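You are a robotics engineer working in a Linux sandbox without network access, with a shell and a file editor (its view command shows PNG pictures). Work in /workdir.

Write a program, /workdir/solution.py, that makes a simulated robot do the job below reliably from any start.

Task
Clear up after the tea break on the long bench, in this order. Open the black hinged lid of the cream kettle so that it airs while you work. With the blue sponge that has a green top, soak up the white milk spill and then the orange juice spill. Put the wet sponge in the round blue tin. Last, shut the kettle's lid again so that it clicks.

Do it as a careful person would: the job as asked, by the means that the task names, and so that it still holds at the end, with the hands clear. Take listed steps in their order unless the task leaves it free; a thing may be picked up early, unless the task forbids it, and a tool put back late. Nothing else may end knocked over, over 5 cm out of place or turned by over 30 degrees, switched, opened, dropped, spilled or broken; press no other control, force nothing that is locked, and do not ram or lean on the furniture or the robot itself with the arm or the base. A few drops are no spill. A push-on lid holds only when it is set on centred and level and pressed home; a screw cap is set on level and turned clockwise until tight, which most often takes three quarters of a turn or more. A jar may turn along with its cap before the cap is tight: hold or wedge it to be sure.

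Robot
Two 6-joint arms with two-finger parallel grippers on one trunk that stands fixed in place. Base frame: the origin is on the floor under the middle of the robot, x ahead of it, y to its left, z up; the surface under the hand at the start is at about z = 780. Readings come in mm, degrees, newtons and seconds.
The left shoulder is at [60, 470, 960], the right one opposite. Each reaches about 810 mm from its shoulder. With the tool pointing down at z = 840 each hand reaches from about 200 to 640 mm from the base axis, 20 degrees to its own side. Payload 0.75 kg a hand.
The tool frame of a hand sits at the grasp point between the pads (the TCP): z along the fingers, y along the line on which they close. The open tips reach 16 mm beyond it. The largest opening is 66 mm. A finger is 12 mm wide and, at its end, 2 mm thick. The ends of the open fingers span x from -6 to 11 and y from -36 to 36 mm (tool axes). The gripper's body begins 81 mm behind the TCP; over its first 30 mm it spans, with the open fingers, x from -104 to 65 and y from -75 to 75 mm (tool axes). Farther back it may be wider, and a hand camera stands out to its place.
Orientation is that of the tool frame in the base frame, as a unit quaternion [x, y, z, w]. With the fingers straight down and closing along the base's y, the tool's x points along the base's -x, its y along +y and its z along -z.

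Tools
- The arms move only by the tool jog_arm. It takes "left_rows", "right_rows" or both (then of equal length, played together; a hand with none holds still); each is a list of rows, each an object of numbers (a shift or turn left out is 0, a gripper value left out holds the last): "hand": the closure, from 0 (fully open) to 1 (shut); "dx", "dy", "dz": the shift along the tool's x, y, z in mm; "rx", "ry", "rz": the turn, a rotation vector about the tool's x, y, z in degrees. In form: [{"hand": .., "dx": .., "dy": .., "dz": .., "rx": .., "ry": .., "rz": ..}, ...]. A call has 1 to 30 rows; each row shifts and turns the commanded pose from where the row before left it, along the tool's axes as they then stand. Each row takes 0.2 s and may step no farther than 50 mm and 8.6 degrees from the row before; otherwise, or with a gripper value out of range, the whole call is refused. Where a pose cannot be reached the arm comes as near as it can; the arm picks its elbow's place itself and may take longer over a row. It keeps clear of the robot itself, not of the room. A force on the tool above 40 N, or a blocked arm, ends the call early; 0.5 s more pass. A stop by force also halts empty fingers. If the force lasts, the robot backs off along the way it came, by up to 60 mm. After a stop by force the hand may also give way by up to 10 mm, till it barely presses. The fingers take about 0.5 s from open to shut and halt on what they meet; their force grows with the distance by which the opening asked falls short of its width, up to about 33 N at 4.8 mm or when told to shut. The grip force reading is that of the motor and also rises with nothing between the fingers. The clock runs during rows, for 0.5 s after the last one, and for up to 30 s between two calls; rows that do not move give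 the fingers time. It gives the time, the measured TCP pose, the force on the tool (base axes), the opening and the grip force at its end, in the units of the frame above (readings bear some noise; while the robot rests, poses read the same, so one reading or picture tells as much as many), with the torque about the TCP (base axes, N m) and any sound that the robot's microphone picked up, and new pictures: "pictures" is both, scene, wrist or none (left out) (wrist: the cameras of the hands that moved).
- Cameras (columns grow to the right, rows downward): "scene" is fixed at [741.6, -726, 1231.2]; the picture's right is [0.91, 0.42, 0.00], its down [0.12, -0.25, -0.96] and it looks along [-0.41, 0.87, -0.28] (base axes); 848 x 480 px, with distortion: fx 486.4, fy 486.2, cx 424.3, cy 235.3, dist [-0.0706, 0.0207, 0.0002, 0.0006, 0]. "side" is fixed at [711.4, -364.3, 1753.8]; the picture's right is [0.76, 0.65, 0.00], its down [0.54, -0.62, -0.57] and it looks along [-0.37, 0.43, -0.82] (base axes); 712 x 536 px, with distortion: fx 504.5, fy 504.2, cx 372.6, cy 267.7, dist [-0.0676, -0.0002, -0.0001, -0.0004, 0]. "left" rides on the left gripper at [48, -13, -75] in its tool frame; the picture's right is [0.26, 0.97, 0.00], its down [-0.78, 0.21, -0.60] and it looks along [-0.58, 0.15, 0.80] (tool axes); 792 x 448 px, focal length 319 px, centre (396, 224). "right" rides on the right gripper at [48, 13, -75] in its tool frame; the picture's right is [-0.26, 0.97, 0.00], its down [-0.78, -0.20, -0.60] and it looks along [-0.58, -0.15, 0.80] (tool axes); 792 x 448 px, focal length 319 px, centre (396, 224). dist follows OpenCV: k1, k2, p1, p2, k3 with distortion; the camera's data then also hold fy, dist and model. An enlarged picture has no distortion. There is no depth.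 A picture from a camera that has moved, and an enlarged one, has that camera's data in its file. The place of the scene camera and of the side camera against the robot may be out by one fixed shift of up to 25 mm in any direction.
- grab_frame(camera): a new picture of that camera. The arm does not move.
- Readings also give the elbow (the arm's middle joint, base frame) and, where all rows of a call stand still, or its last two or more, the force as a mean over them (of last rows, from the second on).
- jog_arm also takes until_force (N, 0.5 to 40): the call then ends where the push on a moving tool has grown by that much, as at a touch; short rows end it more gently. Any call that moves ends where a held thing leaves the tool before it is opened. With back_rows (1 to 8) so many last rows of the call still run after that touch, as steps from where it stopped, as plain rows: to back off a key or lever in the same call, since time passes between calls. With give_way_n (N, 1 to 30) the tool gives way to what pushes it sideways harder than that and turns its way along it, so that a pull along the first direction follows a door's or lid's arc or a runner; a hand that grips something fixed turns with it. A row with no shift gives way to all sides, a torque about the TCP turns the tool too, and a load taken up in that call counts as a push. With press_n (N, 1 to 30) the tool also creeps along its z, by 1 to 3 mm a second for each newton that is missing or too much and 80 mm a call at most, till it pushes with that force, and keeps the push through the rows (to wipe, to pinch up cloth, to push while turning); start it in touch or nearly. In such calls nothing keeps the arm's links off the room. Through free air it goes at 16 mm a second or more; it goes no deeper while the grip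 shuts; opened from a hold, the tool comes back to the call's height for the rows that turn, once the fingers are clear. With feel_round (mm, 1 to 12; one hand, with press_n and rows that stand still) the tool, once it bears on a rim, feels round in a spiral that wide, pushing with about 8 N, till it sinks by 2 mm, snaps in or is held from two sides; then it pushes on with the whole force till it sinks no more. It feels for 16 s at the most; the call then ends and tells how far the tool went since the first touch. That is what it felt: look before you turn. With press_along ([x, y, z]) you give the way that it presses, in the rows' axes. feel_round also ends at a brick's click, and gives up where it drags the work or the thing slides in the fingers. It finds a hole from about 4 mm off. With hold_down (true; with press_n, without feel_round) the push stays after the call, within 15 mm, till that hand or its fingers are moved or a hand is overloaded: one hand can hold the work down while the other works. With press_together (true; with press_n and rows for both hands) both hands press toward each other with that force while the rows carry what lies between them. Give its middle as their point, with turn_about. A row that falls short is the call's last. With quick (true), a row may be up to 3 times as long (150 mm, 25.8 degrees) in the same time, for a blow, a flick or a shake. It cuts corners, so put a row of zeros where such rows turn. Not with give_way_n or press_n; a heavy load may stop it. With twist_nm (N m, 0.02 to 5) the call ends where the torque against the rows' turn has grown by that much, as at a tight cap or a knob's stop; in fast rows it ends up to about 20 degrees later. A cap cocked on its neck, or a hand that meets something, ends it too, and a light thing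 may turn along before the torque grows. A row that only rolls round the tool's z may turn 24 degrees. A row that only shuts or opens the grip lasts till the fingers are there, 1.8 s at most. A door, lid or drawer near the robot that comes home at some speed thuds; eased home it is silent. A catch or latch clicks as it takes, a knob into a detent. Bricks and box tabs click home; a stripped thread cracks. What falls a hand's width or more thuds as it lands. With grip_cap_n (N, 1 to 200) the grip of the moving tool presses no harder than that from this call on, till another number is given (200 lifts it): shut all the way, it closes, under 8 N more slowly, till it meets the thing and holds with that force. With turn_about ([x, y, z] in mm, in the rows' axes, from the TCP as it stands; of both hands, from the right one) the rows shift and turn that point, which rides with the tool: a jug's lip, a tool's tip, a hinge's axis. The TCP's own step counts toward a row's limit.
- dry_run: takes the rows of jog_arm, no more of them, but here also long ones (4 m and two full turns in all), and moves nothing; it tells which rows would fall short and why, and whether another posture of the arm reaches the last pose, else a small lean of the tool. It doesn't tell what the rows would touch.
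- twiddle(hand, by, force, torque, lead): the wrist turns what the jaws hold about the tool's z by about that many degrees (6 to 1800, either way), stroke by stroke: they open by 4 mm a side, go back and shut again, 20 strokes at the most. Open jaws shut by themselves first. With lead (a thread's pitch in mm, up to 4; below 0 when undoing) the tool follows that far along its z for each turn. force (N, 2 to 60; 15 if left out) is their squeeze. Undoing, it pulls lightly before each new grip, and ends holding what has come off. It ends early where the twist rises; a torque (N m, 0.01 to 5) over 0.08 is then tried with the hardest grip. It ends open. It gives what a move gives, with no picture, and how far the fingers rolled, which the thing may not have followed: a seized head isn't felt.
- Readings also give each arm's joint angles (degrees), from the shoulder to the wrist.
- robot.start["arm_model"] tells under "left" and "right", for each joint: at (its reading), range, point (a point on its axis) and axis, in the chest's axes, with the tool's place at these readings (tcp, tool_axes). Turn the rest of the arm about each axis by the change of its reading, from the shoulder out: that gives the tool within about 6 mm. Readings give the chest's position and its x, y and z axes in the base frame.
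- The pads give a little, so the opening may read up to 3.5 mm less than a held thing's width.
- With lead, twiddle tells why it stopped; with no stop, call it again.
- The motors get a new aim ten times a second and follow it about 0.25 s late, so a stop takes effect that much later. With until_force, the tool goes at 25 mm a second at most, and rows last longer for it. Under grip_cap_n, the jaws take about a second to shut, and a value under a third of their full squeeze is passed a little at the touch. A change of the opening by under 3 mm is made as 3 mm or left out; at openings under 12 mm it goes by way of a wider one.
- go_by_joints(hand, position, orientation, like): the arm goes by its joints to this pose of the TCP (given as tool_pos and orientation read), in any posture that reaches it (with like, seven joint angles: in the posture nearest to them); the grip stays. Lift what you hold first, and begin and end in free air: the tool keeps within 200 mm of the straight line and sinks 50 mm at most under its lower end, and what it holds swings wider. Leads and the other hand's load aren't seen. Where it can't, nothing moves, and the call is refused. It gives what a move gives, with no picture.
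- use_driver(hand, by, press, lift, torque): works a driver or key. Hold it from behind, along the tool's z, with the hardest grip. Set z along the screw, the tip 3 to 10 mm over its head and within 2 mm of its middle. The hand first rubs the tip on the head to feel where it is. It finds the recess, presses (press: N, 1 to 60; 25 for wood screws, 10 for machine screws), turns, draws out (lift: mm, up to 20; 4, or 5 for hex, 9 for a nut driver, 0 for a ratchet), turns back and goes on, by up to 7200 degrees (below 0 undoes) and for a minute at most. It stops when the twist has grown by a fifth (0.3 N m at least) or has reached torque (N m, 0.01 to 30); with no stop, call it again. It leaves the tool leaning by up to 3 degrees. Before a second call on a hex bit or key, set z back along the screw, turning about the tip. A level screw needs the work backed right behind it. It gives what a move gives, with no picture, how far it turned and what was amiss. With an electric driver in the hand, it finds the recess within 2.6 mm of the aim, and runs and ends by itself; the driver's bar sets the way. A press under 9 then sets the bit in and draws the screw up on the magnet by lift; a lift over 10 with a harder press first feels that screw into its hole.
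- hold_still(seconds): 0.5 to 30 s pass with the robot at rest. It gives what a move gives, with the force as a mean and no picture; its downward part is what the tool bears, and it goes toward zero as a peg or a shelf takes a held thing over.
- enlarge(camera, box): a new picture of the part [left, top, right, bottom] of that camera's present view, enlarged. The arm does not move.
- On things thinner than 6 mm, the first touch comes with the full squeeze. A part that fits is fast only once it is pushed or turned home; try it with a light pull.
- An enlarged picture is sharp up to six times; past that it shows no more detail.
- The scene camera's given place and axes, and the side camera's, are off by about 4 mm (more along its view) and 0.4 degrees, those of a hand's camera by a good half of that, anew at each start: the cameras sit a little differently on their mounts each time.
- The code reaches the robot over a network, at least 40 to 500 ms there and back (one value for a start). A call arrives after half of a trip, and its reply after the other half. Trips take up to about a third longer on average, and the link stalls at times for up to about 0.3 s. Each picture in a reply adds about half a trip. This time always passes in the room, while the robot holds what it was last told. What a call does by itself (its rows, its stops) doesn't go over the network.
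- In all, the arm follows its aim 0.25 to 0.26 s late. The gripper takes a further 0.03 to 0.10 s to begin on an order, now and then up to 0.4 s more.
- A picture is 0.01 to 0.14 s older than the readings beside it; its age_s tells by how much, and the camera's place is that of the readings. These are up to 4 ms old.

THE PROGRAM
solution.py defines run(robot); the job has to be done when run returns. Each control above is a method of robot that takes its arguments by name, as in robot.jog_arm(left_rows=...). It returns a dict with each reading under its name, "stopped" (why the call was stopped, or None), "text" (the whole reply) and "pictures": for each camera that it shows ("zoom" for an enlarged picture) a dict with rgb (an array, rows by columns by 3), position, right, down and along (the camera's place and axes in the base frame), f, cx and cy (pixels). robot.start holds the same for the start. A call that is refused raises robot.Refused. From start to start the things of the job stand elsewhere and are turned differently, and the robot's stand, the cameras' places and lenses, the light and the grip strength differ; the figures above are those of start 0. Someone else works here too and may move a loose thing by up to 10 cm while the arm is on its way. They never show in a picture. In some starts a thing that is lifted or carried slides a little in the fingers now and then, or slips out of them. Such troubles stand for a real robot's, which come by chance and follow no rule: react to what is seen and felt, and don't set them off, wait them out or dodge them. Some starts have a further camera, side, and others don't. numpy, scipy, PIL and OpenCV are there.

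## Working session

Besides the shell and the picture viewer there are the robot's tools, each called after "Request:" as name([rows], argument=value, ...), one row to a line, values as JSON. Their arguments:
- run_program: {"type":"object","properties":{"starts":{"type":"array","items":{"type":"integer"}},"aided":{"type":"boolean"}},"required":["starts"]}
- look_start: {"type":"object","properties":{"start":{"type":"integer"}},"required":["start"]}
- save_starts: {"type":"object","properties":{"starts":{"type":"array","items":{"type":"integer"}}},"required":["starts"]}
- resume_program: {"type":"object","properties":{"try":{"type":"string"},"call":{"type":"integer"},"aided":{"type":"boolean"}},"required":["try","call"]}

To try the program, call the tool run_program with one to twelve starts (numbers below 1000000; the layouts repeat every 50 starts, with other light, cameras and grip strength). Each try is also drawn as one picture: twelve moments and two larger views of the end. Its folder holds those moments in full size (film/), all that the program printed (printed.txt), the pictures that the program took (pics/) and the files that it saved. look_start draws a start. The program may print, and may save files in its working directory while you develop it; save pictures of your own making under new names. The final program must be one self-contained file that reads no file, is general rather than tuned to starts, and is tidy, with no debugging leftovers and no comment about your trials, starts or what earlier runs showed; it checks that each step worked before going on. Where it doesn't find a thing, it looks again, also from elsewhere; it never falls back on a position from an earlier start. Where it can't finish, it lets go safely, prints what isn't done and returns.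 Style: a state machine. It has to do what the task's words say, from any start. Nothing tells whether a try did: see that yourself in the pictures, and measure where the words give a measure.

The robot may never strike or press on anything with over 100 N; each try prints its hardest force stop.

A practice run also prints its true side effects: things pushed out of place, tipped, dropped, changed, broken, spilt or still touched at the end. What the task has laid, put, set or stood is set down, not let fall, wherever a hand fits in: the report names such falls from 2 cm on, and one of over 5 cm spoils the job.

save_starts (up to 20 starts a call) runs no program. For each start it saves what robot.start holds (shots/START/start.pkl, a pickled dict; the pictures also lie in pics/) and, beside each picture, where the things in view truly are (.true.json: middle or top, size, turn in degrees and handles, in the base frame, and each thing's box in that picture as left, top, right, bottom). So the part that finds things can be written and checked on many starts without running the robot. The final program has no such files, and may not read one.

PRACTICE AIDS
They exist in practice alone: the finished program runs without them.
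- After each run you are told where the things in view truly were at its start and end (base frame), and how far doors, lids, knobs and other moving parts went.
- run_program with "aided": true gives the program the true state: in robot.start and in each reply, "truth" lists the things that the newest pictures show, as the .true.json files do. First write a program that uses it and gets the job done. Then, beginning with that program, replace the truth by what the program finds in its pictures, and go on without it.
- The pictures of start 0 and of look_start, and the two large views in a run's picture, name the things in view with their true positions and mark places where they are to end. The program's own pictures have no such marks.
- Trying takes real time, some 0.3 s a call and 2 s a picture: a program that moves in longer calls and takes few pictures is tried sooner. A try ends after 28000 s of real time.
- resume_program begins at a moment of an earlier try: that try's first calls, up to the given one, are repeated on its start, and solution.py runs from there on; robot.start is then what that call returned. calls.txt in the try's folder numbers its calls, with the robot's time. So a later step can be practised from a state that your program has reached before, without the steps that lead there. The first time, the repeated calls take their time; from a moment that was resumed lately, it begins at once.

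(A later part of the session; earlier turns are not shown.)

```bash
cd /workdir && cat src/g_tin.py src/h_room.py src/i_arm.py
```

```text
# ---------------------------------------------------------------- the tin

class Tin:
    PERIOD, SHEEN = 1e-3, 0.0
    RADIUS, HEIGHT, FLOOR = 97.5, 85.0, 4.0

    @staticmethod
    def posed(points, moving, angle):
        return points

    @classmethod
    def edges(cls, fit):
        rim = ring(cls.RADIUS, cls.HEIGHT, 90)
        points, normals = fit.outline(rings([(cls.RADIUS, 1), (cls.RADIUS, cls.HEIGHT)], 120), 4.0)
        wall = points[:, 2] < cls.HEIGHT - 8
        return joined([(rim, fit.curve(rim, rim * [0.01, 0.01, 0]), np.zeros(3), False),
                       (points[wall], normals[wall], BLUE_EDGE, False)])

    @classmethod
    def balls(cls, place):
        centres = np.vstack([rings([(70, 25), (70, 60)], 16), rings([(30, 60)], 5)])
        return place + centres, np.full(len(centres), 33.0)

    @classmethod
    def search(cls, view):
        """The best fit anywhere on the bench: a blue wall round an inside that is not blue."""
        wall = np.vstack([arc(cls.RADIUS, z, 55, 7) for z in (15, 45, 72)])
        around = np.vstack([arc(cls.RADIUS + 14, 0, 80, 9), ring(cls.RADIUS - 14, cls.HEIGHT, 14)])
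        places = bench_grid(6.0)
        scores = view.likeness(places, [(wall, view.blue), (around, ~view.blue)])
        return best_fit(view, cls, np.vstack([scattered([*places[i], 0, 0, 0, 0], 5) for i in peaks(places, scores, 60, 2)]))

    @classmethod
    def holds_sponge(cls, fit):
        """Whether the sponge's colours show through the tin's mouth."""
        x, y = np.meshgrid(*[np.arange(-cls.RADIUS, cls.RADIUS, 2.0)] * 2)
        mouth = np.stack([x, y, np.full(x.shape, cls.HEIGHT)], -1)[np.hypot(x, y) < cls.RADIUS - 12]
        view, uv = fit.view, fit.pixels(mouth)
        red, _, blue = view.at(view.rgb + 8, uv).T
        coloured = view.at(view.green, uv) | (blue / red > 1.45 * np.median(blue / red))
        return (coloured & view.shows(uv)).sum() > 120


# ---------------------------------------------------------------- spills and the cabinet

def spills_in(view, name):
    """Patches of this liquid's colour with bare bench round them: their points, and whether the view shows all of them."""
    red, _, blue = np.moveaxis(view.rgb, -1, 0)
    colour = view.orange if name == "juice" else view.bright & (red < 1.2 * blue) & (blue < 1.3 * red)
    for patch in blobs(cv2.morphologyEx((colour & ~view.hidden).astype(np.uint8), cv2.MORPH_OPEN, np.ones((3, 3))), 150):
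        points = view.on_level(patch, BENCH)
        middle, sides, _ = cv2.minAreaRect(points[:, :2].astype(np.float32))
        if not (on_bench(np.array(middle)) and 20 < min(sides) and max(sides) < 170):
            continue
        hull = points[cv2.convexHull(points[:, :2].astype(np.float32), returnPoints=False)[:, 0]]
        outward = unit(hull - [*middle, BENCH])
        whole = view.shows(view.pixels(hull + 5 * outward)).all()
        bare = view.at((view.bright | view.orange | view.blue) & ~view.hidden, view.pixels(hull + 18 * outward)).mean() < 0.15
        if bare and (not whole or max(35, max(sides) / 2.2) < min(sides)):
            yield points, whole


def liquid_left(view, name, spill):
    """Points in and round a wiped spill where the liquid still shows."""
    x, y = np.meshgrid(*[np.arange(-120, 121, 2.0)] * 2)
    cells = np.stack([x, y, 0 * x], -1).reshape(-1, 3) + spill.mean(0)
    hull = cv2.convexHull(spill[:, :2].astype(np.float32))
    outside = -np.array([cv2.pointPolygonTest(hull, cell, True) for cell in cells[:, :2].tolist()])
    uv = view.pixels(cells)
    shown, grey = view.shows(uv), view.at(view.grey, uv)
    if shown[outside < 8].mean() < 0.98:
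        raise Trouble(f"the place of the {name} is not in view")
    wet = view.at(view.orange, uv) if name == "juice" else grey > 1.55 * np.median(grey[shown & (outside < 45)])
    return cells[shown & wet & (outside < 22)]


def cabinet_corner(view):
    """The near end of the black cabinet's front, where the bench meets it; None unless the view shows that end."""
    step, strip, run = 3.0, 7, 40
    x, y = np.meshgrid(np.arange(view.eye()[0] + 50, 700, step), np.arange(-50, 750, step), indexing="ij")
    uv = view.pixels(np.stack([x, y, np.full(x.shape, BENCH)], -1))
    shown = view.shows(uv) & ~view.at(view.bright | view.green | view.blue | view.orange, uv)
    share, tone = (uniform_filter1d(a, strip, 0, origin=-(strip // 2)) for a in (1.0 * shown, shown * np.log(view.at(view.grey, uv) + 6)))
    tone = np.where(share > 0.5, tone / np.maximum(share, 0.5), np.nan)
    before, behind = tone[:-strip], tone[strip:]
    drop = np.nan_to_num(before - behind)
    front = uniform_filter1d(drop * (drop > 0.4), run, 1, mode="constant")
    i, j = np.unravel_index(front.argmax(), front.shape)
    if front[i, j] < 0.2:
        return None
    stretch = (drop[i] > 0.4) & (abs(np.arange(len(drop[i])) - j) <= run / 2)
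    votes = np.nan_to_num(np.sign(np.median((before + behind)[i, stretch]) / 2 - behind[i]))
    j = np.flatnonzero(stretch)[-1] - np.cumsum(votes[np.flatnonzero(stretch)[-1]::-1]).argmax()
    if (votes[max(j - 10, 0):j] < 0).sum() < 7:
        return None
    i = drop[:, j:j + run].clip(0).sum(1).argmax()
    return np.array([x[i + strip, j] - step / 2, y[i, j] - step / 2, BENCH])


# ---------------------------------------------------------------- clearance and routes

MARGIN, USABLE = 40.0, 12.0
PLATE_EDGE, PLATE_TOP = 190.0, 832.0
CLUTTER = 120.0


def ball_gaps(centres, others, radii):
    """Distance from each centre to the nearest of the other balls."""
    squares = (centres ** 2).sum(-1)[..., None] + (others ** 2).sum(-1) - 2 * centres @ others.T
    return (np.sqrt(np.maximum(squares, 0)) - radii).min(-1)


def corner_gap(a, b):
    """Distance from the quadrant where both coordinates are negative."""
    return np.hypot(np.maximum(a, 0), np.maximum(b, 0)) + np.minimum(np.maximum(a, b), 0)


def frames(first, toward):
    """Right-handed axes whose first one is given and whose second one is square to `toward`."""
    second = unit(np.cross(toward, first))
    return np.stack([first, second, np.cross(first, second)], -1)


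class Room:
    """What has been seen so far, and how far an arm keeps from it."""

    def __init__(self, arms):
        self.arms = arms
        self.kettle = None
        self.tin = None
        self.cabinet = None
        self.sponge = None
        self.keep_dry = []
        self.front = 0.0

    def other(self, side):
        return self.arms[SIDES[side == "left"]]

    def screens(self, side, ignore=()):
        """Balls of what can stand between this arm's camera and the bench."""
        balls = [self.other(side).balls()]
        if self.kettle is not None and "kettle" not in ignore:
            balls.append(Kettle.balls(self.kettle[:3], self.kettle[3], self.kettle[6]))
        if self.tin is not None and "tin" not in ignore:
            balls.append(Tin.balls(self.tin))
        return np.vstack([centres for centres, _ in balls]), np.concatenate([radii for _, radii in balls])

    def clearance(self, side, joints, gap=OPENING, load=(), ignore=()):
        centres, radii = arm_balls(side, joints, gap, load)
        x, y, z = np.moveaxis(centres, -1, 0)
        gaps = [z - BENCH + (MARGIN if "bench" in ignore else MARGIN / 2), corner_gap(x - PLATE_EDGE, z - PLATE_TOP)]
        if self.kettle is not None:
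            origin, heading, angle = self.kettle[:3], self.kettle[3], self.kettle[6]
            ahead = (centres - origin) @ turn(z=heading)[:, 0]
            gaps.append(corner_gap(ahead + 130, z - BENCH - CLUTTER))
            if "kettle" not in ignore:
                gaps.append(ball_gaps(centres, *Kettle.balls(origin, heading, angle)))
        if self.tin is not None and "tin" not in ignore:
            gaps.append(corner_gap(np.hypot(x - self.tin[0], y - self.tin[1]) - Tin.RADIUS, z - BENCH - Tin.HEIGHT))
        if self.cabinet is not None:
            gaps.append(corner_gap(self.cabinet[0] - x, self.cabinet[1] - y) - 10 * self.arms[side].bumps)
        if self.sponge is not None and "sponge" not in ignore:
            gaps.append(corner_gap(np.hypot(x - self.sponge[0], y - self.sponge[1]) - 50, z - BENCH - 32) + MARGIN / 2)
        if "arm" not in ignore:
            gaps.append(ball_gaps(centres, *self.other(side).balls()) - MARGIN / 4)
        return (np.min(gaps, 0) - radii).min(-1)

    def ease(self, side, joints, gap=OPENING, load=(), ignore=("arm", "bench", "sponge")):
        """Clearance and reach as one figure; from USABLE up a pose will do."""
        ease = np.minimum(USABLE + 3 * joint_room(joints), MARGIN)
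        reached = ease > 0
        ease[reached] = np.minimum(ease[reached], self.clearance(side, joints[reached], gap, load, ignore))
        return ease

    def vantage(self, arm, points, extras=None, ignore=(), farthest=400):
        """Joints from which the arm's camera shows these points, and as many of the extras as it can."""
        count, middle = 5000, points.mean(0)
        eyes = RANDOM.uniform([170, -560, 1150], [farthest, 560, 1340], (count, 3)) + SHOULDERS[arm.side] * [0, 1, 0]
        rays = unit(arm.camera.rays(RANDOM.uniform([280, 60], [510, 200], (count, 2))))
        axes = frames(unit(middle - eyes), RANDOM.normal(size=(count, 3))) @ np.swapaxes(frames(rays, UP), 1, 2)
        joints = np.vstack([joints_for(arm.side, eyes - axes @ arm.camera.lens, axes), arm.joints])
        joints = joints[(joint_room(joints) > 3) & (pose_of(arm.side, joints)[0][:, 2] > 1080)][-500:]
        position, axes = pose_of(arm.side, joints)
        eyes = position + axes @ arm.camera.lens
        hidden = arm.camera.fingers(PICTURE, OPENING)
        centres, radii = self.screens(arm.side, ignore)

        def seen(targets):
            uv = arm.camera.pixels((targets - position[:, None]) @ axes)
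            u, v = np.moveaxis(np.clip(uv, 10, np.array(PICTURE[::-1]) - 10), -1, 0)
            framed = (u == uv[..., 0]) & (v == uv[..., 1]) & ~hidden[v.astype(int), u.astype(int)]
            offsets = centres - eyes[:, None]
            along = unit(targets - eyes[:, None]) @ np.swapaxes(offsets, 1, 2)
            before = (along > 0) & (along < np.linalg.norm(targets - eyes[:, None], axis=-1)[..., None])
            return framed & ~(before & ((offsets ** 2).sum(-1)[:, None] - along ** 2 < (radii + 12) ** 2)).any(-1)

        clear = self.clearance(arm.side, joints)
        cost = (1500 * (1 - seen(points).mean(1)) + 30 * np.maximum(MARGIN + 10 - clear, 0)
                + 0.5 * np.linalg.norm(joints - arm.joints, axis=1) + 60 * (joints != arm.joints).any(1)
                + 0.5 * np.linalg.norm((eyes - middle)[:, :2], axis=1) + 30 * np.maximum(eyes[:, 0] - farthest, 0))
        if extras is not None:
            cost -= 400 * seen(extras).mean(1)
        return joints[cost.argmin()]

    def carrying_cost(self, places):
        """A load is best kept low, over the bench and off the spills that are still to be wiped."""
        cost = 1.5 * np.maximum(places[..., 2] - BENCH - 60, 0) + 0.5 * np.maximum(self.front - places[..., 0], 0) ** 2
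        for spot in self.keep_dry:
            cost += 1.5 * np.maximum(120 - np.linalg.norm((places - spot)[..., :2], axis=-1), 0) ** 2
        return cost

    def route(self, side, start, goal, gap, load):
        """A short way through joint space that keeps clear, or None."""
        share = np.linspace(0, 1, 31)[:, None]
        bends = np.sin(np.pi * share * [1, 2, 3])
        straight = start + share * (goal - start)
        least = min(MARGIN / 2, *self.clearance(side, np.array([start, goal]), gap, load)) - 6

        def rated(shapes):
            paths = np.clip(straight + bends @ shapes, np.minimum(JOINTS_LOW, straight), np.maximum(JOINTS_HIGH, straight))
            clear = self.clearance(side, paths, gap, load)
            tool = pose_of(side, paths)[0]
            steps = np.linalg.norm(np.diff(tool, axis=-2), axis=-1) + np.linalg.norm(np.diff(paths, axis=-2), axis=-1)
            cost = (steps ** 2).sum(-1) ** 0.5 * 5.5 + 0.15 * (np.maximum(MARGIN - clear, 0) ** 2).sum(-1)
            if len(load):
                cost += self.carrying_cost(tool).mean(-1)
            return cost + 200 * np.maximum(least - clear.min(-1), 0), paths, clear.min(-1)

        best = np.zeros((3, 6))
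        cost, path, clear = rated(best)
        if clear >= min(MARGIN, least + 26) and not len(load):
            return path
        for spread in (25, 25, 18, 12, 12, 8, 8, 5, 5, 3, 3, 2):
            shapes = best + RANDOM.normal(size=(70, 3, 6)) * spread * RANDOM.random((70, 1, 1)) * [[1], [0.4], [0.2]]
            costs, paths, clears = rated(shapes)
            i = costs.argmin()
            if costs[i] < cost:
                best, cost, path, clear = shapes[i], costs[i], paths[i], clears[i]
        return path if clear >= least else None


# ---------------------------------------------------------------- moving an arm

class Arm:
    """Turns joint paths into rows, leading each joint by the slack that its friction takes up."""
    SLACK = np.array([0.18, 0.85, 0.5, 0.15, 0.35, 0.2])

    def __init__(self, robot, side):
        self.robot, self.side = robot, side
        self.camera = Camera(side)
        self.offsets = np.zeros(6)
        self.bias = np.array([0.0, -0.3, 0.0, 0.0, -0.1, 0.0])
        self.load = ()
        self.sounds, self.bumps = [], 0
        self.read(robot.start)
        self.aim_here()

    joints = property(lambda self: self.motors + self.offsets)
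    intended = property(lambda self: self.course + self.offsets)
    position = property(lambda self: pose_of(self.side, self.joints)[0])
    axes = property(lambda self: pose_of(self.side, self.joints)[1])

    def balls(self):
        return arm_balls(self.side, self.joints, self.gap, self.load)

    def read(self, reply):
        axes = Rotation.from_quat(reply[f"{self.side}_orientation"]).as_matrix()
        self.motors = joints_for(self.side, np.array(reply[f"{self.side}_tool_pos"], float), axes)
        self.gap = reply[f"{self.side}_finger_gap"]
        self.sounds.append(str(reply.get("heard", "")))

    def heard(self, word):
        return any(word in sound for sound in self.sounds)

    def aim_here(self):
        self.aim, self.course, self.lead = pose_of(self.side, self.motors), self.motors, np.zeros(6)

    def jog(self, rows, **options):
        reply = self.robot.jog_arm(**{f"{self.side}_rows": rows}, **options)
        self.read(reply)
        if reply["stopped"] or "commanded pose is now the measured" in reply["text"]:
            self.aim_here()
        return reply

    def grip(self, gap, rows=1, **options):
        """Open or shut the fingers where they are."""
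        self.jog([{"hand": float(np.clip(1 - gap / OPENING, 0, 1))}] * rows, **options)

    def look(self):
        rgb = self.jog([{"dx": 0.0}], pictures="wrist")["pictures"][self.side]["rgb"]
        if self.gap > OPENING - 0.5 and self.camera.pictures < 3:
            self.camera.calibrate(rgb)
        return View(self, rgb)

    def follow(self, path, step=38.0, touching=False):
        """Run along a joint path. Clear of contact, what is left over at its end corrects the later leads."""
        commands = [joints_for(self.side, *self.aim)]
        for target in np.array(path) - self.offsets:
            count = int(np.abs(target - self.course).max()) + 1
            for joints in np.linspace(self.course, target, count + 1)[1:]:
                self.lead = np.clip(self.lead + 8 * (joints - self.course), self.bias - self.SLACK, self.bias + self.SLACK)
                self.course = joints
                commands.append(joints + self.lead)
        aims = self.row_ends(np.array(commands), step)
        for first in range(0, len(aims), 30):
            rows = []
            for position, axes in aims[first:first + 30]:
                move = np.r_[(position - self.aim[0]) @ self.aim[1], turn_vector(self.aim[1].T @ axes)]
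                rows.append(dict(zip(("dx", "dy", "dz", "rx", "ry", "rz"), move.tolist())))
                self.aim = position, axes
            stopped = self.jog(rows)["stopped"]
            if stopped:
                self.bumps += "force" in stopped or "blocked" in stopped
                raise Trouble(f"the {self.side} arm {stopped}")
        if not touching:
            self.bias = np.clip(self.bias + 0.6 * (self.course - self.motors), -2.5, 2.5)
            self.course, self.lead = self.motors, commands[-1] - self.motors

    def row_ends(self, commands, step):
        """Poses along the commanded joint path, a row apart and closer together toward its end."""
        positions, axes = pose_of(self.side, commands)
        turns = np.degrees(Rotation.from_matrix(np.swapaxes(axes[:-1], 1, 2) @ axes[1:]).magnitude())
        shifts = np.linalg.norm(np.diff(positions, axis=0), axis=1)
        effort = np.r_[0, np.cumsum(np.maximum(shifts / step, turns / min(7.5, step / 3)) + 1e-6)]
        marks = np.linspace(0, effort[-1], int(effort[-1]) + 2)[1:]
        if len(marks) > 2:
            marks = np.insert(marks, -1, marks[-1] - marks[0] / 3)
        return list(zip(*pose_of(self.side, np.stack([np.interp(marks, effort, q) for q in commands.T], 1))))

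    def through(self, poses, step=20.0, touching=False):
        """Straight lines through these tool poses."""
        position, axes = pose_of(self.side, self.intended)
        path = []
        for end, end_axes in poses:
            swing = turn_vector(end_axes @ axes.T)
            count = int(max(np.linalg.norm(end - position) / 10, np.linalg.norm(swing) / 3)) + 1
            path += [joints_for(self.side, position + share * (end - position), turn(*swing * share) @ axes)
                     for share in np.linspace(0, 1, count + 1)[1:]]
            position, axes = end, end_axes
        if joint_room(np.array(path)).min() < min(joint_room(self.intended), 0) - 7:
            raise Trouble(f"the {self.side} arm does not reach that far")
        self.follow(path, step, touching)

    def settle(self, position, axes, tolerance=1.0, step=20.0):
        """Go straight to a pose in free air and correct until the readings agree with it."""
        for _ in range(4):
            self.through([(position, axes)], step)
            if np.linalg.norm(self.position - position) < tolerance:
                break

    def back_off(self, distance, lift=0.0):
        position, axes = pose_of(self.side, self.intended)
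        self.through([(position - distance * axes[:, 2] + lift * UP, axes)])
```

```bash
cd /workdir && cat src/j_grasp.py && sed -n 1,300p src/m_job.py
```

```text
# ---------------------------------------------------------------- ways to hold the sponge

class Grasp:
    """A hold across the sponge's width, with the hand leaning along its length."""
    TILTS = (0, 15, 30, 40, -20, -35)
    # The fingers open barely wider than the sponge and catch in its seam unless it has this far to slide out of them.
    FALL = 19.0
    # The way in: the hand's roll, and how far the first fingertip stands aside of, above and back from its place.
    WAY_IN = (0, 0, 8, 57), (22, 8, 5, 26), (22, 8, 5, 0), (22, -7, 5, 0), (5, -14, 13, 0), (0, -16, 0, 0)
    WAY_IN_ON_EDGE = (0, 0, 40, 57), (0, 0, 40, 26), (0, 0, 40, 0), (0, 0, 0, 0)

    def __init__(self, side, shape, tilt):
        self.side, self.shape, self.tilt = side, shape, tilt
        length, width, height = shape.size
        self.axes, self.tip = tool_axes(0, tilt), (11 + abs(tilt) / 12) * UP
        self.position = self.tip - self.axes @ FINGERTIP
        self.corners = (shape.body[::3] - self.position) @ self.axes
        self.middle = (UP * height / 2 - self.position) @ self.axes
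        centres = np.array([(x, y, z) for x in np.linspace(16 - length / 2, length / 2 - 16, 3)
                            for y in {16 - width / 2, width / 2 - 16} for z in {16, height - 16}])
        self.load = (np.c_[(centres - self.position) @ self.axes, np.full(len(centres), 17.0)],)

    def holds(self, gap):
        """Whether this opening is that of the squeezed sponge; it is smaller when the sponge has rolled or is gone."""
        return 0.85 * self.shape.size[1] - 16 < gap < self.shape.size[1] - 2

    def tool(self, places, headings):
        """Tool poses that stand the sponge at these places, turned to these headings."""
        spin = hinge(2, headings)
        return places + spin @ self.position, spin @ self.axes

    def approach(self, finger):
        """Tool poses in the sponge's frame. Where the opening is barely wider than the sponge, one finger goes down
        beside it and pushes it along, so that the other one comes down clear of it."""
        pad, poses = np.array([0.0, finger * OPENING / 2, 0.0]), []
        for roll, aside, above, back in self.WAY_IN_ON_EDGE if self.shape is ON_EDGE else self.WAY_IN:
            axes = turn(x=-finger * roll) @ self.axes
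            poses.append((self.tip + pad + [0, finger * aside, above] - axes @ (FINGERTIP + pad + back * UP), axes))
        return poses

    def pick_ease(self, room, places, headings, finger):
        spin = hinge(2, headings)
        return np.min([room.ease(self.side, joints_for(self.side, places + spin @ position, spin @ axes))
                       for position, axes in self.approach(finger)], 0)

    def hold_ease(self, room, places, headings):
        return room.ease(self.side, joints_for(self.side, *self.tool(places, headings)), OPENING, self.load)

    def wipe_plan(self, room, points, margin=12.0):
        """The ease of wiping over these points, with the sponge's places and its heading."""
        outward = bearing(points.mean(0) - SHOULDERS[self.side])
        half = self.shape.size[:2] / 2 - 7
        best = -np.inf, None, None
        for swing in range(-180, 180, 10):
            spin = turn(z=outward + swing)
            local = (points @ spin)[:, :2]
            middle = (local.min(0) + local.max(0)) / 2
            reach = np.maximum(np.ptp(local, axis=0) / 2 + margin - half, [0, 12])
            lanes = np.linspace(-reach[0], reach[0], 1 + int(np.ceil(reach[0] / half[0])))
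            places = np.array([(middle[0] + lane, middle[1] + end * (-1) ** i * reach[1], BENCH)
                               for i, lane in enumerate(lanes) for end in (-1, 1)]) @ spin.T
            ease = self.hold_ease(room, places, outward + swing).min() - abs(swing) / 60
            if ease > best[0]:
                best = ease, places, outward + swing
        return best

    def tin_plan(self, room):
        """The ease of laying the sponge in the tin, the joints for that and the shoulder's turn per millimetre of lift."""
        floor, rim = BENCH + Tin.FLOOR, BENCH + Tin.HEIGHT
        reach = (room.tin - SHOULDERS[self.side])[:2]
        rise = SHOULDER_UP * np.degrees(1 / (np.linalg.norm(reach) - 30))
        if np.linalg.norm(reach) > 830:
            return -MARGIN, None, rise

        def rated(values):
            x, y, fall, lean, sway, roll = values.T
            axes = turn(z=bearing(reach)) @ hinge(0, sway) @ hinge(1, -lean) @ hinge(2, roll) @ DOWN
            joints = joints_for(self.side, room.tin + np.c_[x, y, Tin.FLOOR + self.shape.size[2] / 2 + fall] - axes @ self.middle, axes)
            way = joints[:, None] + np.outer([0, 39, 78], rise)
            corners = placed(self.corners, *pose_of(self.side, way))
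            inside = Tin.RADIUS - np.linalg.norm((corners - room.tin)[..., :2], axis=-1) + np.maximum(corners[..., 2] - rim, 0)
            centres, radii = arm_balls(self.side, way, OPENING)
            wall = np.hypot(np.linalg.norm((centres - room.tin)[..., :2], axis=-1) - Tin.RADIUS, np.maximum(centres[..., 2] - rim, 0))
            wall = np.minimum(wall, centres[..., 2] - floor) - radii
            eases = np.array([room.clearance(self.side, joints, ignore=("arm", "bench", "sponge", "tin")),
                              USABLE + 4 * joint_room(joints), USABLE + 1.2 * (inside.min((1, 2)) - 10),
                              USABLE + 2 * (wall.min((1, 2)) - 5), USABLE + 8 - np.abs(fall - self.FALL),
                              USABLE + corners[:, 0, :, 2].min(1) - floor - 6])
            return np.minimum(eases, MARGIN).mean(0) / 4 + eases.min(0), eases.min(0), joints

        spread = np.array([18.0, 18.0, 6.0, 18.0, 25.0, 30.0])
        values = [0, 0, 24, 22, 0, 0] + RANDOM.normal(size=(1500, 6)) * spread * [1, 1, 1, 1, 1, 5]
        for scale in (0.6, 0.5, 0.4, 0.3, 0.2, 0.12, 0.08, 0.05):
            leaders = values[np.argsort(-rated(values)[0])[:20]]
            values = np.vstack([leaders, np.repeat(leaders, 16, 0) + RANDOM.normal(size=(320, 6)) * spread * scale])
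        merit, ease, joints = rated(values)
        return ease[merit.argmax()], joints[merit.argmax()], rise


# ---------------------------------------------------------------- the job

LID_OPEN, LID_AJAR = 82.0, 3.0
PARKED = np.array([0.0, -20.0, 85.0, 0.0, 115.0, 0.0])
SEARCH_SPOTS = np.array([(x, y, BENCH) for y in (50, 200, -100, 350, -250, -400, 480) for x in (430, 310, 600)], float)
CHORES = {"open": "open the kettle's lid", "milk": "soak up the milk", "juice": "soak up the juice",
          "tin": "put the sponge in the tin", "shut": "shut the kettle's lid"}


def spots_near(place, count):
    return [place, *sorted(SEARCH_SPOTS, key=lambda spot: np.linalg.norm(spot - place))[:count]]


class Job:
    """A state machine: each state is a method that checks its own result and returns the next state."""

    def __init__(self, robot):
        self.robot = robot
        self.arms = {side: Arm(robot, side) for side in SIDES}
        self.room, self.calibration = Room(self.arms), Calibration(self.arms)
        self.first_views = []
        for side in ("right", "left"):
            self.arms[side].camera.calibrate(robot.start["pictures"][side]["rgb"])
            self.first_views.append(View(self.arms[side], robot.start["pictures"][side]["rgb"]))
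        self.todo = list(CHORES)
        self.visits = Counter()
        self.bench_views, self.spills, self.glimpses, self.surveyed = [], {}, [], False
        self.corner = self.sponge = self.grasp = self.lid_arm = self.engaged = None

    def run(self):
        allowed = {self.choose_step: 120, self.recover: 30, self.find_kettle: 14, self.pry_catch: 6, self.raise_lid: 7,
                   self.survey: 3, self.find_sponge: 16, self.pick_sponge: 20, self.hand_over: 8, self.wipe: 14,
                   self.put_away: 9, self.lower_lid: 5, self.press_lid: 5}
        state = self.choose_step
        while self.todo and self.visits[state] < allowed[state] and max(arm.bumps for arm in self.arms.values()) < 5:
            self.visits[state] += 1
            state = self.attempt(state) or self.recover
        self.finish()

    def attempt(self, action, *arguments):
        try:
            return action(*arguments)
        except (Trouble, self.robot.Refused) as trouble:
            print(f"{action.__name__}: {trouble}")
            self.note("TROUBLE", action.__name__, trouble, self.truth("sponge"))
            return None

    def choose_step(self):
        chore = self.todo[0]
        if chore in ("open", "shut"):
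            return self.find_kettle
        if not self.surveyed:
            return self.survey
        self.room.keep_dry = [self.spills[later].mean(0) for later in self.todo[1:] if later in self.spills]
        if not self.holding():
            return self.pick_sponge if self.sponge else self.find_sponge
        if not self.grasp.holds(self.arms[self.grasp.side].gap):
            return self.hand_over
        ease = self.chore_ease(self.grasp, chore)
        if ease < USABLE - 3 and self.ranked_grasps(self.grasp.shape)[0][0] > ease + 12:
            return self.hand_over
        return self.put_away if chore == "tin" else self.wipe

    def done(self, chore):
        self.todo.remove(chore)
        return self.choose_step

    def finish(self):
        self.attempt(self.recover)
        if self.grasp is not None:
            self.attempt(self.hand_over)
        for arm in self.arms.values():
            self.attempt(self.park, arm)
        print("Not done: " + "; ".join(CHORES[chore] for chore in self.todo) if self.todo else "All done.")

    def recover(self):
        """Come away from whatever a hand was working on."""
        self.holding()
        arm, self.engaged = self.engaged, None
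        if arm is not None:
            if arm.gap > 5 and not arm.load:
                arm.grip(arm.gap + 20)
            arm.back_off(30)
            way = arm.intended + np.outer(np.arange(3, 15), SHOULDER_UP)
            arm.follow([way[(self.room.clearance(arm.side, way, arm.gap, arm.load) > USABLE).argmax()]], 15)
        return self.choose_step

    # ------------------------------------------------------------ getting about

    def travel(self, arm, goal):
        """Take the arm to these joints, first parking the other one if it is in the way."""
        if np.abs(goal - arm.joints).max() < 0.5:
            return
        if joint_room(goal) < -4:
            raise Trouble(f"the {arm.side} arm does not reach that far")
        self.make_way(arm, goal)
        path = self.room.route(arm.side, arm.intended, goal, arm.gap, arm.load)
        if path is None:
            raise Trouble(f"the {arm.side} arm has no clear way")
        arm.follow(path, 30.0 if arm.load else 42.0)

    def travel_to(self, arm, position, axes):
        self.travel(arm, joints_for(arm.side, position, axes))

    def make_way(self, arm, joints):
        other = self.room.other(arm.side)
        centres, radii = arm_balls(arm.side, joints, OPENING, arm.load)
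        if not other.load and (ball_gaps(centres, *other.balls()) - radii).min() < MARGIN:
            self.park(other)

    def park(self, arm):
        self.travel(arm, PARKED)

    def look_at(self, arm, points, **wishes):
        other = self.room.other(arm.side)
        if not other.load and np.linalg.norm(other.position - points.mean(0)) < 300:
            self.park(other)
        self.travel(arm, self.room.vantage(arm, points, **wishes))
        if arm.gap < OPENING - 1:
            arm.grip(OPENING)
        return arm.look()

    def unscreened(self, view, ignore=()):
        return view.behind(*self.room.screens(view.arm.side, ignore))

    def sighted(self, name, fit):
        """Calibrate the arms on a fit, and bring the places of the things into line with that."""
        self.calibration.add(name, fit)
        places = self.calibration.standing()
        if "kettle" in places:
            self.room.kettle = np.r_[places["kettle"], 0, 0, fit.angle if name == "kettle" else self.room.kettle[6]]
        if "tin" in places:
            self.room.tin = places["tin"][:3]
        if self.corner is not None:
            view, pixel = self.corner
            view.refresh()
            self.room.cabinet = view.on_level(pixel, BENCH)

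    def nearer_arm(self, point):
        return self.arms["left" if point[1] > 120 else "right"]

    # ------------------------------------------------------------ the kettle

    def kettle_pose(self, position, axes):
        spin = turn(z=self.room.kettle[3])
        return self.room.kettle[:3] + spin @ position, spin @ axes

    def best_facing(self, facings, pose, enough=5):
        """The first of these facings for which the arm has room enough in this pose, else the one with the most."""
        return max(facings, key=lambda f: min(enough, joint_room(joints_for(self.lid_arm.side, *self.kettle_pose(*pose(f))))))

    def kettle_in(self, view, angles, anywhere=True):
        """The kettle in this view, sought where it was and then everywhere."""
        view, known = self.unscreened(view, ("kettle", "tin")), self.room.kettle
        believed = 0 if known is None else known[6]
        fit = None if known is None else Kettle.near(view, [*known[:4], 0, 0], angles, believed)
        if anywhere and (fit is None or fit.match < 0.58):
            fit = Kettle.near(view, Kettle.search(view, angles).state[:6], angles, believed)
        if fit.match < 0.58 or fit.count < 110:
            return None
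        self.sighted("kettle", fit)
        return fit

    def see_kettle(self, arm, angles):
        fit = self.kettle_in(arm.look(), angles)
        if fit is None:
            raise Trouble("the kettle is not where it was")
        return fit

    def line_up(self, arm, pose, angle, tolerance):
        """Look and correct until the tool stands at this pose in the kettle's frame."""
        fit = self.see_kettle(arm, [angle])
        for _ in range(4):
            arm.settle(*fit.reading(*pose), 1.5)
            fit = self.see_kettle(arm, [angle])
            if np.linalg.norm(fit.reading(*pose)[0] - arm.position) < tolerance:
                break
        return fit

    def kettle_sightings(self):
        while self.first_views:
            yield self.kettle_in(self.first_views.pop(0), [0])
        spots = sorted(SEARCH_SPOTS[SEARCH_SPOTS[:, 0] == 430], key=lambda spot: spot[1])
        for spot in spots if self.room.kettle is None else spots_near(self.room.kettle[:3], 6):
            view = self.look_at(self.lid_arm or self.nearer_arm(spot), spot + rings([(95, 0), (75, 230)], 8), ignore=("kettle",))
            yield self.kettle_in(view, [0, LID_OPEN])

    def find_kettle(self):
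        """Locate the kettle and go on from the state that its lid is in."""
        fit = next(filter(None, self.kettle_sightings()), None)
        self.first_views.clear()
        if fit is None:
            raise Trouble("the kettle is nowhere in sight")
        self.lid_arm = self.nearer_arm(fit.origin)
        if self.todo[0] == "shut":
            return self.lower_lid if fit.angle > 45 else self.press_lid
        return self.pry_catch if fit.angle < 45 else self.done("open")

    def pry_catch(self):
        """The catch is stronger than the kettle is heavy, so it is levered open from the spout, not pulled."""
        arm = self.lid_arm
        facing = self.best_facing((-90, 90), Kettle.spout_pose, 90)
        self.travel_to(arm, *self.kettle_pose(*Kettle.spout_pose(facing, 70)))
        arm.grip(0, grip_cap_n=200)
        self.engaged = arm
        fit = self.line_up(arm, Kettle.spout_pose(facing, 32), 0, 3.5)
        arm.through([fit.reading(*Kettle.spout_pose(facing, -2))], 8, touching=True)
        self.calibration.moved("kettle")
        seated = best_fit(arm.look(), Kettle, scattered(fit.state, 16, 0.6))
        self.note("tip", seated.fingertip())
        if seated.fingertip()[2] > Kettle.RIM - 5:
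            raise Trouble("the fingertips did not get into the spout")
        arm.grip(16)
        for lever in range(3, 28, 3):
            arm.through([fit.reading(*Kettle.spout_pose(facing, -2, lever))], 8, touching=True)
            if arm.gap > 1.5 + 3 * min(self.visits[self.pry_catch], 4):
                break
        self.note("levered", lever, arm.gap)
        arm.grip(0, 2)
        arm.through([fit.reading(*Kettle.spout_pose(facing, 22, lever))], 12, touching=True)
        drawn = best_fit(arm.look(), Kettle, np.vstack([scattered([*fit.state[:6], angle], 8) for angle in (2, 10)]), 4.0)
        self.note("drawn", drawn.fingertip(), drawn.angle, drawn.match)
        hooked = drawn.fingertip()[0] < Kettle.LID_FRONT + 6
        if hooked:
            self.unhook(drawn)
        else:
            arm.back_off(33)
        self.engaged = None
        return self.find_kettle if hooked else self.raise_lid

    def unhook(self, fit):
        """A fingertip that has caught in the lid's edge takes the lid up with it, and comes free once that stands upright."""
        tip = Kettle.posed(fit.fingertip(), True, -fit.angle)[0]
        axes = turn(z=-fit.heading) @ turn(*fit.error) @ fit.view.axes
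        way = [Kettle.posed(tip, True, angle)[0] for angle in np.linspace(fit.angle, LID_OPEN + 3, 18)]
        self.lid_arm.through([fit.reading(point - axes @ FINGERTIP, axes) for point in (*way, way[-1] + 45 * UP)], 9, touching=True)
        self.room.kettle[6] = LID_OPEN

    def take_knob(self, angle):
        arm = self.lid_arm
        self.travel_to(arm, *self.kettle_pose(*Kettle.knob_pose(angle, 70)))
        arm.grip(OPENING)
        self.engaged = arm
        fit = self.line_up(arm, Kettle.knob_pose(angle, 30), angle, 5.0)
        arm.settle(*fit.reading(*Kettle.knob_pose(angle)), 1.5, 10)
        self.calibration.moved("kettle")
        arm.grip(0, 2, grip_cap_n=15)
        self.note("knob", arm.gap)
        if not 15 < arm.gap < 28:
            raise Trouble("the fingers missed the knob")
        return fit

    def swing(self, fit, start, end):
        angles = np.linspace(start, end, int(abs(end - start) / 5) + 2)
        self.lid_arm.through([fit.reading(*Kettle.knob_pose(angle)) for angle in angles], 12, touching=True)

    def leave_knob(self, angle):
        self.lid_arm.grip(45)
        self.lid_arm.back_off(45)
        self.engaged = None
        self.room.kettle[6] = angle

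    def raise_lid(self):
        trial = 16.0
        fit = self.take_knob(LID_AJAR)
        self.swing(fit, LID_AJAR, trial)
        view = self.lid_arm.look()
        free, caught = (best_fit(view, Kettle, scattered([*fit.origin + lift * UP, *fit.state[3:6], angle], 14)).match
                        for lift, angle in ((0, trial), (15, 0)))
        self.note("trial", free, caught)
        if caught > free:
            self.swing(fit, trial, 0)
            self.leave_knob(0)
            print("raise_lid: the catch still holds")
            return self.pry_catch
        self.swing(fit, trial, LID_OPEN + 2 * min(self.visits[self.raise_lid], 4))
        self.note("swung")
        self.leave_knob(LID_OPEN)
        if self.see_kettle(self.lid_arm, [LID_AJAR, LID_OPEN]).angle < 65:
            print("raise_lid: the lid did not stay open")
            return self.raise_lid
        return self.done("open")

    def lower_lid(self):
        fit = self.take_knob(LID_OPEN)
        self.lid_arm.sounds.clear()
        self.swing(fit, LID_OPEN, LID_AJAR)
        self.note("lowered")
        self.leave_knob(LID_AJAR)
        return self.press_lid

    def press_lid(self):
        def over_knob(height, facing):
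            axes = tool_axes(facing)
            return Kettle.KNOB + (5 + height) * UP - axes @ FINGERTIP, axes

        arm = self.lid_arm
        facing = self.best_facing((180, 135, 225, 90, 270), lambda facing: over_knob(25, facing))
```

```bash
cd /workdir && sed -n 300,620p src/m_job.py; cat dev/rec.py dev/d2.py
```

```text
        facing = self.best_facing((180, 135, 225, 90, 270), lambda facing: over_knob(25, facing))
        self.travel_to(arm, *self.kettle_pose(*over_knob(45, facing)))
        self.engaged = arm
        fit = self.line_up(arm, over_knob(25, facing), LID_AJAR, 4.0)
        arm.grip(0, grip_cap_n=200)
        for depth in range(0, 28, 3):
            if arm.heard("click"):
                break
            arm.through([fit.reading(*over_knob(-depth, facing))], 8, touching=True)
        self.note("pressed", depth)
        arm.through([fit.reading(*over_knob(60, facing))], 15)
        self.engaged = None
        self.calibration.moved("kettle")
        if not arm.heard("click"):
            raise Trouble("the lid did not click")
        return self.done("shut")

    # ------------------------------------------------------------ the things on the bench

    def tin_in(self, view):
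        fit = Tin.search(self.unscreened(view, ("tin",)))
        self.note("tinfit", fit.state[:6], fit.match, fit.count)
        if fit.match < 0.6 or fit.count < 70:
            return None
        self.sighted("tin", fit)
        return fit

    def sponge_in(self, view, shapes=(UPRIGHT,)):
        view = self.unscreened(view)
        for group in shapes[:1], shapes[1:]:
            fits = [fit for shape in group for fit in shape.search(view) if fit.match > 0.52 and fit.count > 50]
            if fits:
                self.sponge = max(fits, key=lambda fit: fit.match)
                if self.sponge.shape is UPRIGHT:
                    self.sighted("sponge", self.sponge)
                self.room.sponge = self.sponge.origin
                return self.sponge
        return None

    def take_stock(self, view):
        """Note all that this view shows."""
        if np.linalg.norm(view.eye() - self.room.kettle[:3]) < 600:
            self.kettle_in(view, [LID_OPEN], anywhere=False)
        self.tin_in(view)
        self.sponge_in(view)
        self.bench_views.append(self.unscreened(view))
        for seen, name in product(self.bench_views, ("milk", "juice")):
            seen.refresh()
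            for points, whole in spills_in(seen, name):
                if whole:
                    self.spills[name] = points
                    break
                if seen is self.bench_views[-1]:
                    self.glimpses.append((name, points.mean(0)))

    def see_cabinet(self, points, extras):
        """Look at these points from the bench's front, and note the cabinet's corner if that shows it."""
        view = self.look_at(self.arms["left"], points, extras=extras, farthest=260)
        self.take_stock(view)
        corner = cabinet_corner(self.unscreened(view))
        self.note("corner", None if corner is None else (corner - self.room.kettle[:3]).round())
        if corner is not None and (self.corner is None or np.linalg.norm(corner - self.room.cabinet) < 90):
            self.corner, self.room.cabinet = (view, view.pixels(corner)), corner

    def unseen(self, spot, radius):
        return not any(view.shows(view.pixels(spot + ring(radius, 0, 12))).all() for view in self.bench_views)

    def survey(self):
        def missing():
            found = {**self.spills, "tin": self.room.tin, "sponge": self.sponge}
            return [name for name in ("milk", "juice", "tin", "sponge") if found.get(name) is None]

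        for y in (270, 130, 410, 0):
            if self.corner is None:
                self.see_cabinet([470, y, BENCH] + ring(140, 0, 10), self.room.kettle[:3] + rings([(75, 0), (60, 200)], 4))
        spots = [spot + RANDOM.uniform(-25, 25, 3) * [1, 1, 0] for spot in SEARCH_SPOTS
                 if np.linalg.norm(spot - self.room.kettle[:3]) > 150]
        while missing() and spots:
            self.glimpses = [glimpse for glimpse in self.glimpses if glimpse[0] in missing()]
            spot = self.glimpses.pop(0)[1] if self.glimpses else spots.pop(0)
            if self.unseen(spot, 85):
                extras = np.array([other for other in spots if self.unseen(other, 60)] + [spot])
                self.take_stock(self.look_at(self.nearer_arm(spot), spot + ring(90, 0, 10), extras=extras))
            if len(self.bench_views) > 18:
                break
        if missing():
            self.bench_views.clear()
            raise Trouble("not found: " + ", ".join(missing()))
        if self.corner is not None:
            self.see_cabinet(self.room.cabinet + ring(70, 0, 10), self.sponge.origin + ring(70, 0, 8))
        self.room.front = min(points[:, 0].mean() for points in self.spills.values()) - 60
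        self.surveyed = True
        return self.choose_step

    def see_tin(self, arm):
        for spot in spots_near(self.room.tin, 5):
            fit = self.tin_in(self.look_at(arm, spot + rings([(Tin.RADIUS, 0), (Tin.RADIUS, Tin.HEIGHT)], 10), ignore=("tin",)))
            if fit is not None:
                return fit
        raise Trouble("the tin is nowhere in sight")

    def find_sponge(self):
        for spot in spots_near(self.room.sponge, 9):
            view = self.look_at(self.nearer_arm(spot), spot + rings([(100, 0), (100, Tin.HEIGHT)], 10), ignore=("tin",))
            tin = self.todo[0] == "tin" and np.linalg.norm(spot - self.room.tin) < 200 and self.tin_in(view)
            if tin and Tin.holds_sponge(tin):
                self.room.sponge = None
                return self.done("tin")
            if self.sponge_in(view, ANY_WAY_UP):
                return self.choose_step
        raise Trouble("the sponge is nowhere in sight")

    # ------------------------------------------------------------ the work with the sponge

    def chore_ease(self, grasp, chore):
        return (grasp.tin_plan(self.room) if chore == "tin" else grasp.wipe_plan(self.room, self.spills[chore]))[0]

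    def ranked_grasps(self, shape):
        """Grasps with their worth: the chores that each can do in a row, and how easily."""
        ranked = []
        for side, tilt in product(SIDES, Grasp.TILTS):
            grasp, worth, least = Grasp(side, shape, tilt), -np.inf, MARGIN
            for count, chore in enumerate(self.todo[:-1]):
                least = min(least, self.chore_ease(grasp, chore))
                if least < USABLE:
                    worth = max(worth, least)
                    break
                worth = max(worth, 40 + 16 * count + least)
            ranked.append((worth - abs(tilt) / 12, grasp))
        return sorted(ranked, key=lambda entry: -entry[0])

    def holding(self):
        """Whether a hand has the sponge; if it has lost it, that is noted."""
        if self.grasp is not None:
            arm = self.arms[self.grasp.side]
            arm.grip(0, 2)
            if arm.gap < 10:
                self.forget_grasp(arm)
        return self.grasp is not None

    def forget_grasp(self, arm):
        self.room.sponge = np.r_[(arm.position + arm.axes @ self.grasp.middle)[:2], BENCH]
        self.grasp, arm.load = None, ()

    def release(self, arm, shape, rise=None):
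        """Let go and come up, straight or by so much of the joints' `rise` per millimetre. A sponge that hangs on
        a fingertip keeps its place in the picture meanwhile; shutting and opening the fingers strips it off."""
        joints = arm.intended
        position, axes = pose_of(arm.side, joints)

        def outline_from(up):
            arm.follow([joints_for(arm.side, position + up * UP, axes) if rise is None else joints + up * rise], 10)
            return shape.mask(arm.look())

        for _ in range(5):
            arm.grip(OPENING, 2)
            self.note("opened", self.truth("sponge"))
            outline = outline_from(10)
            for up in (28, 48):
                before, outline = outline, outline_from(up)
                self.note("risen", (before & outline).sum() / ((before | outline).sum() + 1.0), outline.sum(), self.truth("sponge"))
                if (before & outline).sum() > 0.9 * (before | outline).sum() + 500:
                    break
            else:
                return
            outline_from(13)
            arm.grip(0, grip_cap_n=200)
        raise Trouble("the sponge clings to the fingers")

    def plan_pick(self):
        """The best grasp, with the heading to take the sponge at, the finger that goes down first, and the ease of that."""
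        options = []
        for (worth, grasp), flip, finger in product(self.ranked_grasps(self.sponge.shape), (0, 180), (-1, 1)):
            heading = self.sponge.heading + flip
            ease = grasp.pick_ease(self.room, self.sponge.origin[None], np.array([heading]), finger)[0]
            pushed_inward = finger * np.sin(np.radians(heading))
            options.append((worth + ease - 20 * max(USABLE - ease, 0) + 3 * pushed_inward, grasp, heading, finger, ease))
        return max(options, key=lambda option: option[0])[1:]

    def pick_sponge(self):
        grasp, heading, finger, ease = self.plan_pick()
        self.note("pick", grasp.side, grasp.tilt, heading, finger, ease)
        place, self.sponge = self.sponge.origin, None
        if ease < 0:
            raise Trouble("neither hand gets at the sponge")
        arm, poses, spin = self.arms[grasp.side], grasp.approach(finger), turn(z=heading)
        self.make_way(arm, joints_for(arm.side, *grasp.tool(place, heading)))
        self.travel_to(arm, place + spin @ poses[0][0], spin @ poses[0][1])
        arm.grip(OPENING)
        fit = self.sponge_in(arm.look(), ANY_WAY_UP)
        if fit is None:
            raise Trouble("the sponge is not where it was")
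        fit.state[3] = heading + wrapped(fit.heading - heading, 180)
        self.note("sponge", fit.state[:6], fit.match, fit.count, self.truth("sponge"))
        if (fit.shape is not grasp.shape or np.linalg.norm(fit.origin - place) > 25 or abs(fit.heading - heading) > 15
                or grasp.pick_ease(self.room, fit.origin[None], fit.state[3:4], finger)[0] < min(ease, USABLE) - 5):
            return self.choose_step
        self.sponge, self.engaged = None, arm
        for _ in range(3):
            arm.settle(*fit.reading(*poses[1]), 1.5)
            fit = best_fit(arm.look(), grasp.shape, scattered(fit.state, 20))
            self.note("sponge", fit.state[:6], fit.match, fit.count, self.truth("sponge"))
            miss = np.linalg.norm(fit.reading(*poses[1])[0] - arm.position)
            if fit.match < 0.5 or miss > 25:
                raise Trouble("the sponge is not where it was")
            if miss < 4:
                break
        self.calibration.moved("sponge")
        arm.through([fit.reading(*pose) for pose in poses[2:]], 7, touching=True)
        arm.grip(0, 2, grip_cap_n=6)
        self.note("gripped", arm.gap, (self.truth("sponge") - arm.position) @ arm.axes - grasp.middle if REC[0].T else "")
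        arm.back_off(0, 30)
        arm.grip(0, 4)
        self.note("lifted", arm.gap)
        if not grasp.holds(arm.gap):
            arm.back_off(0, Grasp.FALL - 30)
            self.release(arm, grasp.shape)
            self.engaged = None
            raise Trouble("the sponge does not sit right in the fingers")
        self.grasp, arm.load, self.room.sponge, self.engaged = grasp, grasp.load, None, None
        return self.choose_step

    def hand_over(self):
        """Put the sponge down on bare bench where it can be taken up in the best way for the next chore."""
        grasp, arm = self.grasp, self.arms[self.grasp.side]
        spills = np.array([points.mean(0) for points in self.spills.values()])
        x, y, headings = (a.ravel() for a in np.meshgrid(np.arange(-30, 121, 30), np.arange(-30, 301, 30), np.arange(0, 360, 20)))
        places = spills.min(0) + np.c_[x, y, 0 * x]
        eases = np.minimum(*(grasp.hold_ease(self.room, places + up * UP, headings) for up in (10, 70)))
        for chore in set(self.todo) & set(self.spills):
            eases[np.linalg.norm(places - self.spills[chore].mean(0), axis=1) < 135] = 0
        usable = eases > USABLE
        if not usable.any():
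            raise Trouble("there is no place to set the sponge down")
        places, headings, eases = places[usable], headings[usable], eases[usable]
        worths = [worth + np.where(ease < USABLE, -100, ease)
                  for worth, taker in self.ranked_grasps(grasp.shape)[:4] for flip in (0, 180)
                  for ease in [np.minimum(*(taker.pick_ease(self.room, places, headings + flip, f) for f in (-1, 1)))]]
        best = (eases + np.max(worths, 0) - np.linalg.norm(places - arm.position, axis=1) / 100).argmax()
        position, axes = grasp.tool(places[best] + Grasp.FALL * UP, headings[best])
        self.note("over", places[best], headings[best])
        self.travel_to(arm, position + 20 * UP, axes)
        self.engaged = arm
        arm.settle(position, axes, 2.0, 8)
        self.note("low", self.truth("sponge"))
        self.forget_grasp(arm)
        self.release(arm, grasp.shape)
        self.engaged = None
        return self.choose_step

    def wipe(self):
        name, grasp, arm = self.todo[0], self.grasp, self.arms[self.grasp.side]
        _, places, heading = grasp.wipe_plan(self.room, self.spills[name])
        positions, axes = grasp.tool(places, heading)
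        self.note("wipe", name, self.spills[name].mean(0), heading, _)
        self.make_way(arm, joints_for(arm.side, positions, axes))
        self.travel_to(arm, positions[0] + 25 * UP, axes)
        self.engaged = arm
        self.visits[name] += 1
        squash = 10 if self.visits[name] == 1 else 15
        arm.through([(position - squash * UP, axes) for position in (*positions, *positions[-2::-1])], 8, touching=True)
        self.note("wiped", arm.gap, arm.position[2] - positions[0][2], self.truth("sponge"))
        arm.through([(positions[0] + 35 * UP, axes)])
        self.engaged = None
        self.draw_aside(arm, self.spills[name].mean(0), heading)
        view = self.look_at(self.room.other(arm.side), self.spills[name].mean(0) + ring(75, 0, 12))
        left = liquid_left(self.unscreened(view), name, self.spills[name])
        self.note("residue", len(left), arm.gap, self.held())
        if len(left) > 5:
            self.spills[name] = np.vstack([self.spills[name], left])
            return self.choose_step
        return self.done(name)

    def draw_aside(self, arm, place, heading):
        """Take the sponge off this place, so that the other hand can look at it."""
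        places = place + ring(150, 35, 18)
        joints = joints_for(arm.side, *self.grasp.tool(places, heading))
        merit = (self.room.ease(arm.side, joints, arm.gap, arm.load) - self.room.carrying_cost(places) / 20
                 - np.linalg.norm(places - SHOULDERS[arm.side], axis=1) / 10)
        self.travel(arm, joints[merit.argmax()])

    def put_away(self):
        grasp, arm, planned = self.grasp, self.arms[self.grasp.side], self.room.tin
        ease, joints, rise = grasp.tin_plan(self.room)
        self.note("tin", self.room.tin, self.truth("biscuit tin"), ease, joints)
        if ease < 0:
            raise Trouble("neither hand gets into the tin")
        above = Tin.HEIGHT + 26
        self.travel(arm, joints + above * rise)
        self.see_tin(self.room.other(arm.side))
        position, axes = pose_of(arm.side, joints)
        joints = joints_for(arm.side, position + self.room.tin - planned, axes)
        if np.linalg.norm(self.room.tin - planned) > 15 or joint_room(joints) < -4:
            return self.choose_step
        arm.settle(*pose_of(arm.side, joints + above * rise), 3.0)
        self.engaged = arm
        for up in (25, 8, 0):
            arm.follow([joints + up * rise], 10)
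        self.note("low", self.room.tin, "miss", arm.position - pose_of(arm.side, joints)[0], "aim", arm.position + arm.axes @ self.grasp.middle, self.truth("sponge"))
        self.forget_grasp(arm)
        self.release(arm, grasp.shape, rise)
        arm.follow([joints + above * rise], 14)
        self.note("drawn off", self.truth("sponge"), self.truth("biscuit tin"))
        self.engaged = None
        return self.find_sponge


def run(robot):
    Job(robot).run()


# ================================================================ development only
import pickle, time, traceback
np.set_printoptions(precision=1, suppress=True, linewidth=200)
class Rec:
    def __init__(s, robot):
        s.r=robot; s.start=robot.start; s.Refused=robot.Refused; s.log=[('start',{},robot.start)]; s.T={}; s.clock=0; s.take(robot.start)
    def take(s,o):
        tr=o.get('truth')
        if isinstance(tr,dict): tr=tr.get('things',tr)
        s.T.update({t['name']:t for t in tr or []}); s.clock=o.get('clock',s.clock)
    def __getattr__(s,name):
        def f(**k):
            o=getattr(s.r,name)(**k); s.log.append((name,k,o)); s.take(o); return o
        return f
    def save(s): pickle.dump(s.log,open('log.pkl','wb'))
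REC=[None]; FITS=[]
def short(*a): return ' '.join(f'{x:.2f}' if isinstance(x,float) else str(x) for x in a).replace('. ',' ').replace('.]',']').replace('  ',' ').replace('[ ','[')
def _note(self,*a):
    r=REC[0]; T=r.T; ex=''
    if 'kettle lid' in T and 'kettle' in T:
        if 'k0' not in r.__dict__: r.k0=np.array(T['kettle']['centre'])
        ex=short('| lid',T['kettle lid']['now'],np.array(T['kettle']['centre'])-r.k0,round(T['kettle']['yaw']+90))
    if ex==r.__dict__.get('ex'): ex=''
    else: r.ex=ex
    open('notes.txt','a').write(f'[{len(r.log)-1}] {r.clock:.0f}s '+short(*a)+' '+ex+'\n')
Job.note=_note
_ki=Job.kettle_in
def _kettle_in(self,view,angles,**k):
    f=_ki(self,view,angles,**k); FITS.append((len(REC[0].log)-1,None if f is None else (f.state.copy(),f.match,f.count)))
    open('fits.txt','a').write(short(len(REC[0].log)-1,*(['none'] if f is None else [f.state,f.match,f.count,'tip',f.fingertip()]))+'\n')
    return f
Job.kettle_in=_kettle_in

Job.truth=lambda self,n: np.array(REC[0].T[n]['centre']) if n in REC[0].T else ''
_ts=Job.take_stock
def _take_stock(self,view):
    _ts(self,view); K=self.room.kettle[:2]; f=lambda p: None if p is None else (p[:2]-K).round().astype(int)
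    self.note('stock',view.arm.side[0],{k:f(v.mean(0)) for k,v in self.spills.items()},'T',f(self.room.tin),'S',f(self.room.sponge),'C',f(self.room.cabinet))
Job.take_stock=_take_stock
_sh=short
def short(*a): return _sh(*a).replace('array(','').replace('])',']').replace("'",'').replace('  ',' ')
def _held(self):
    if 'sponge' not in REC[0].T: return ''
    a=self.arms[self.grasp.side]; return (self.truth('sponge')-a.position)@a.axes-self.grasp.middle
Job.held=_held
def run(robot):
    r=REC[0]=Rec(robot); r.job=Job(r)
    try: r.job.run()
    finally: r.save()
```

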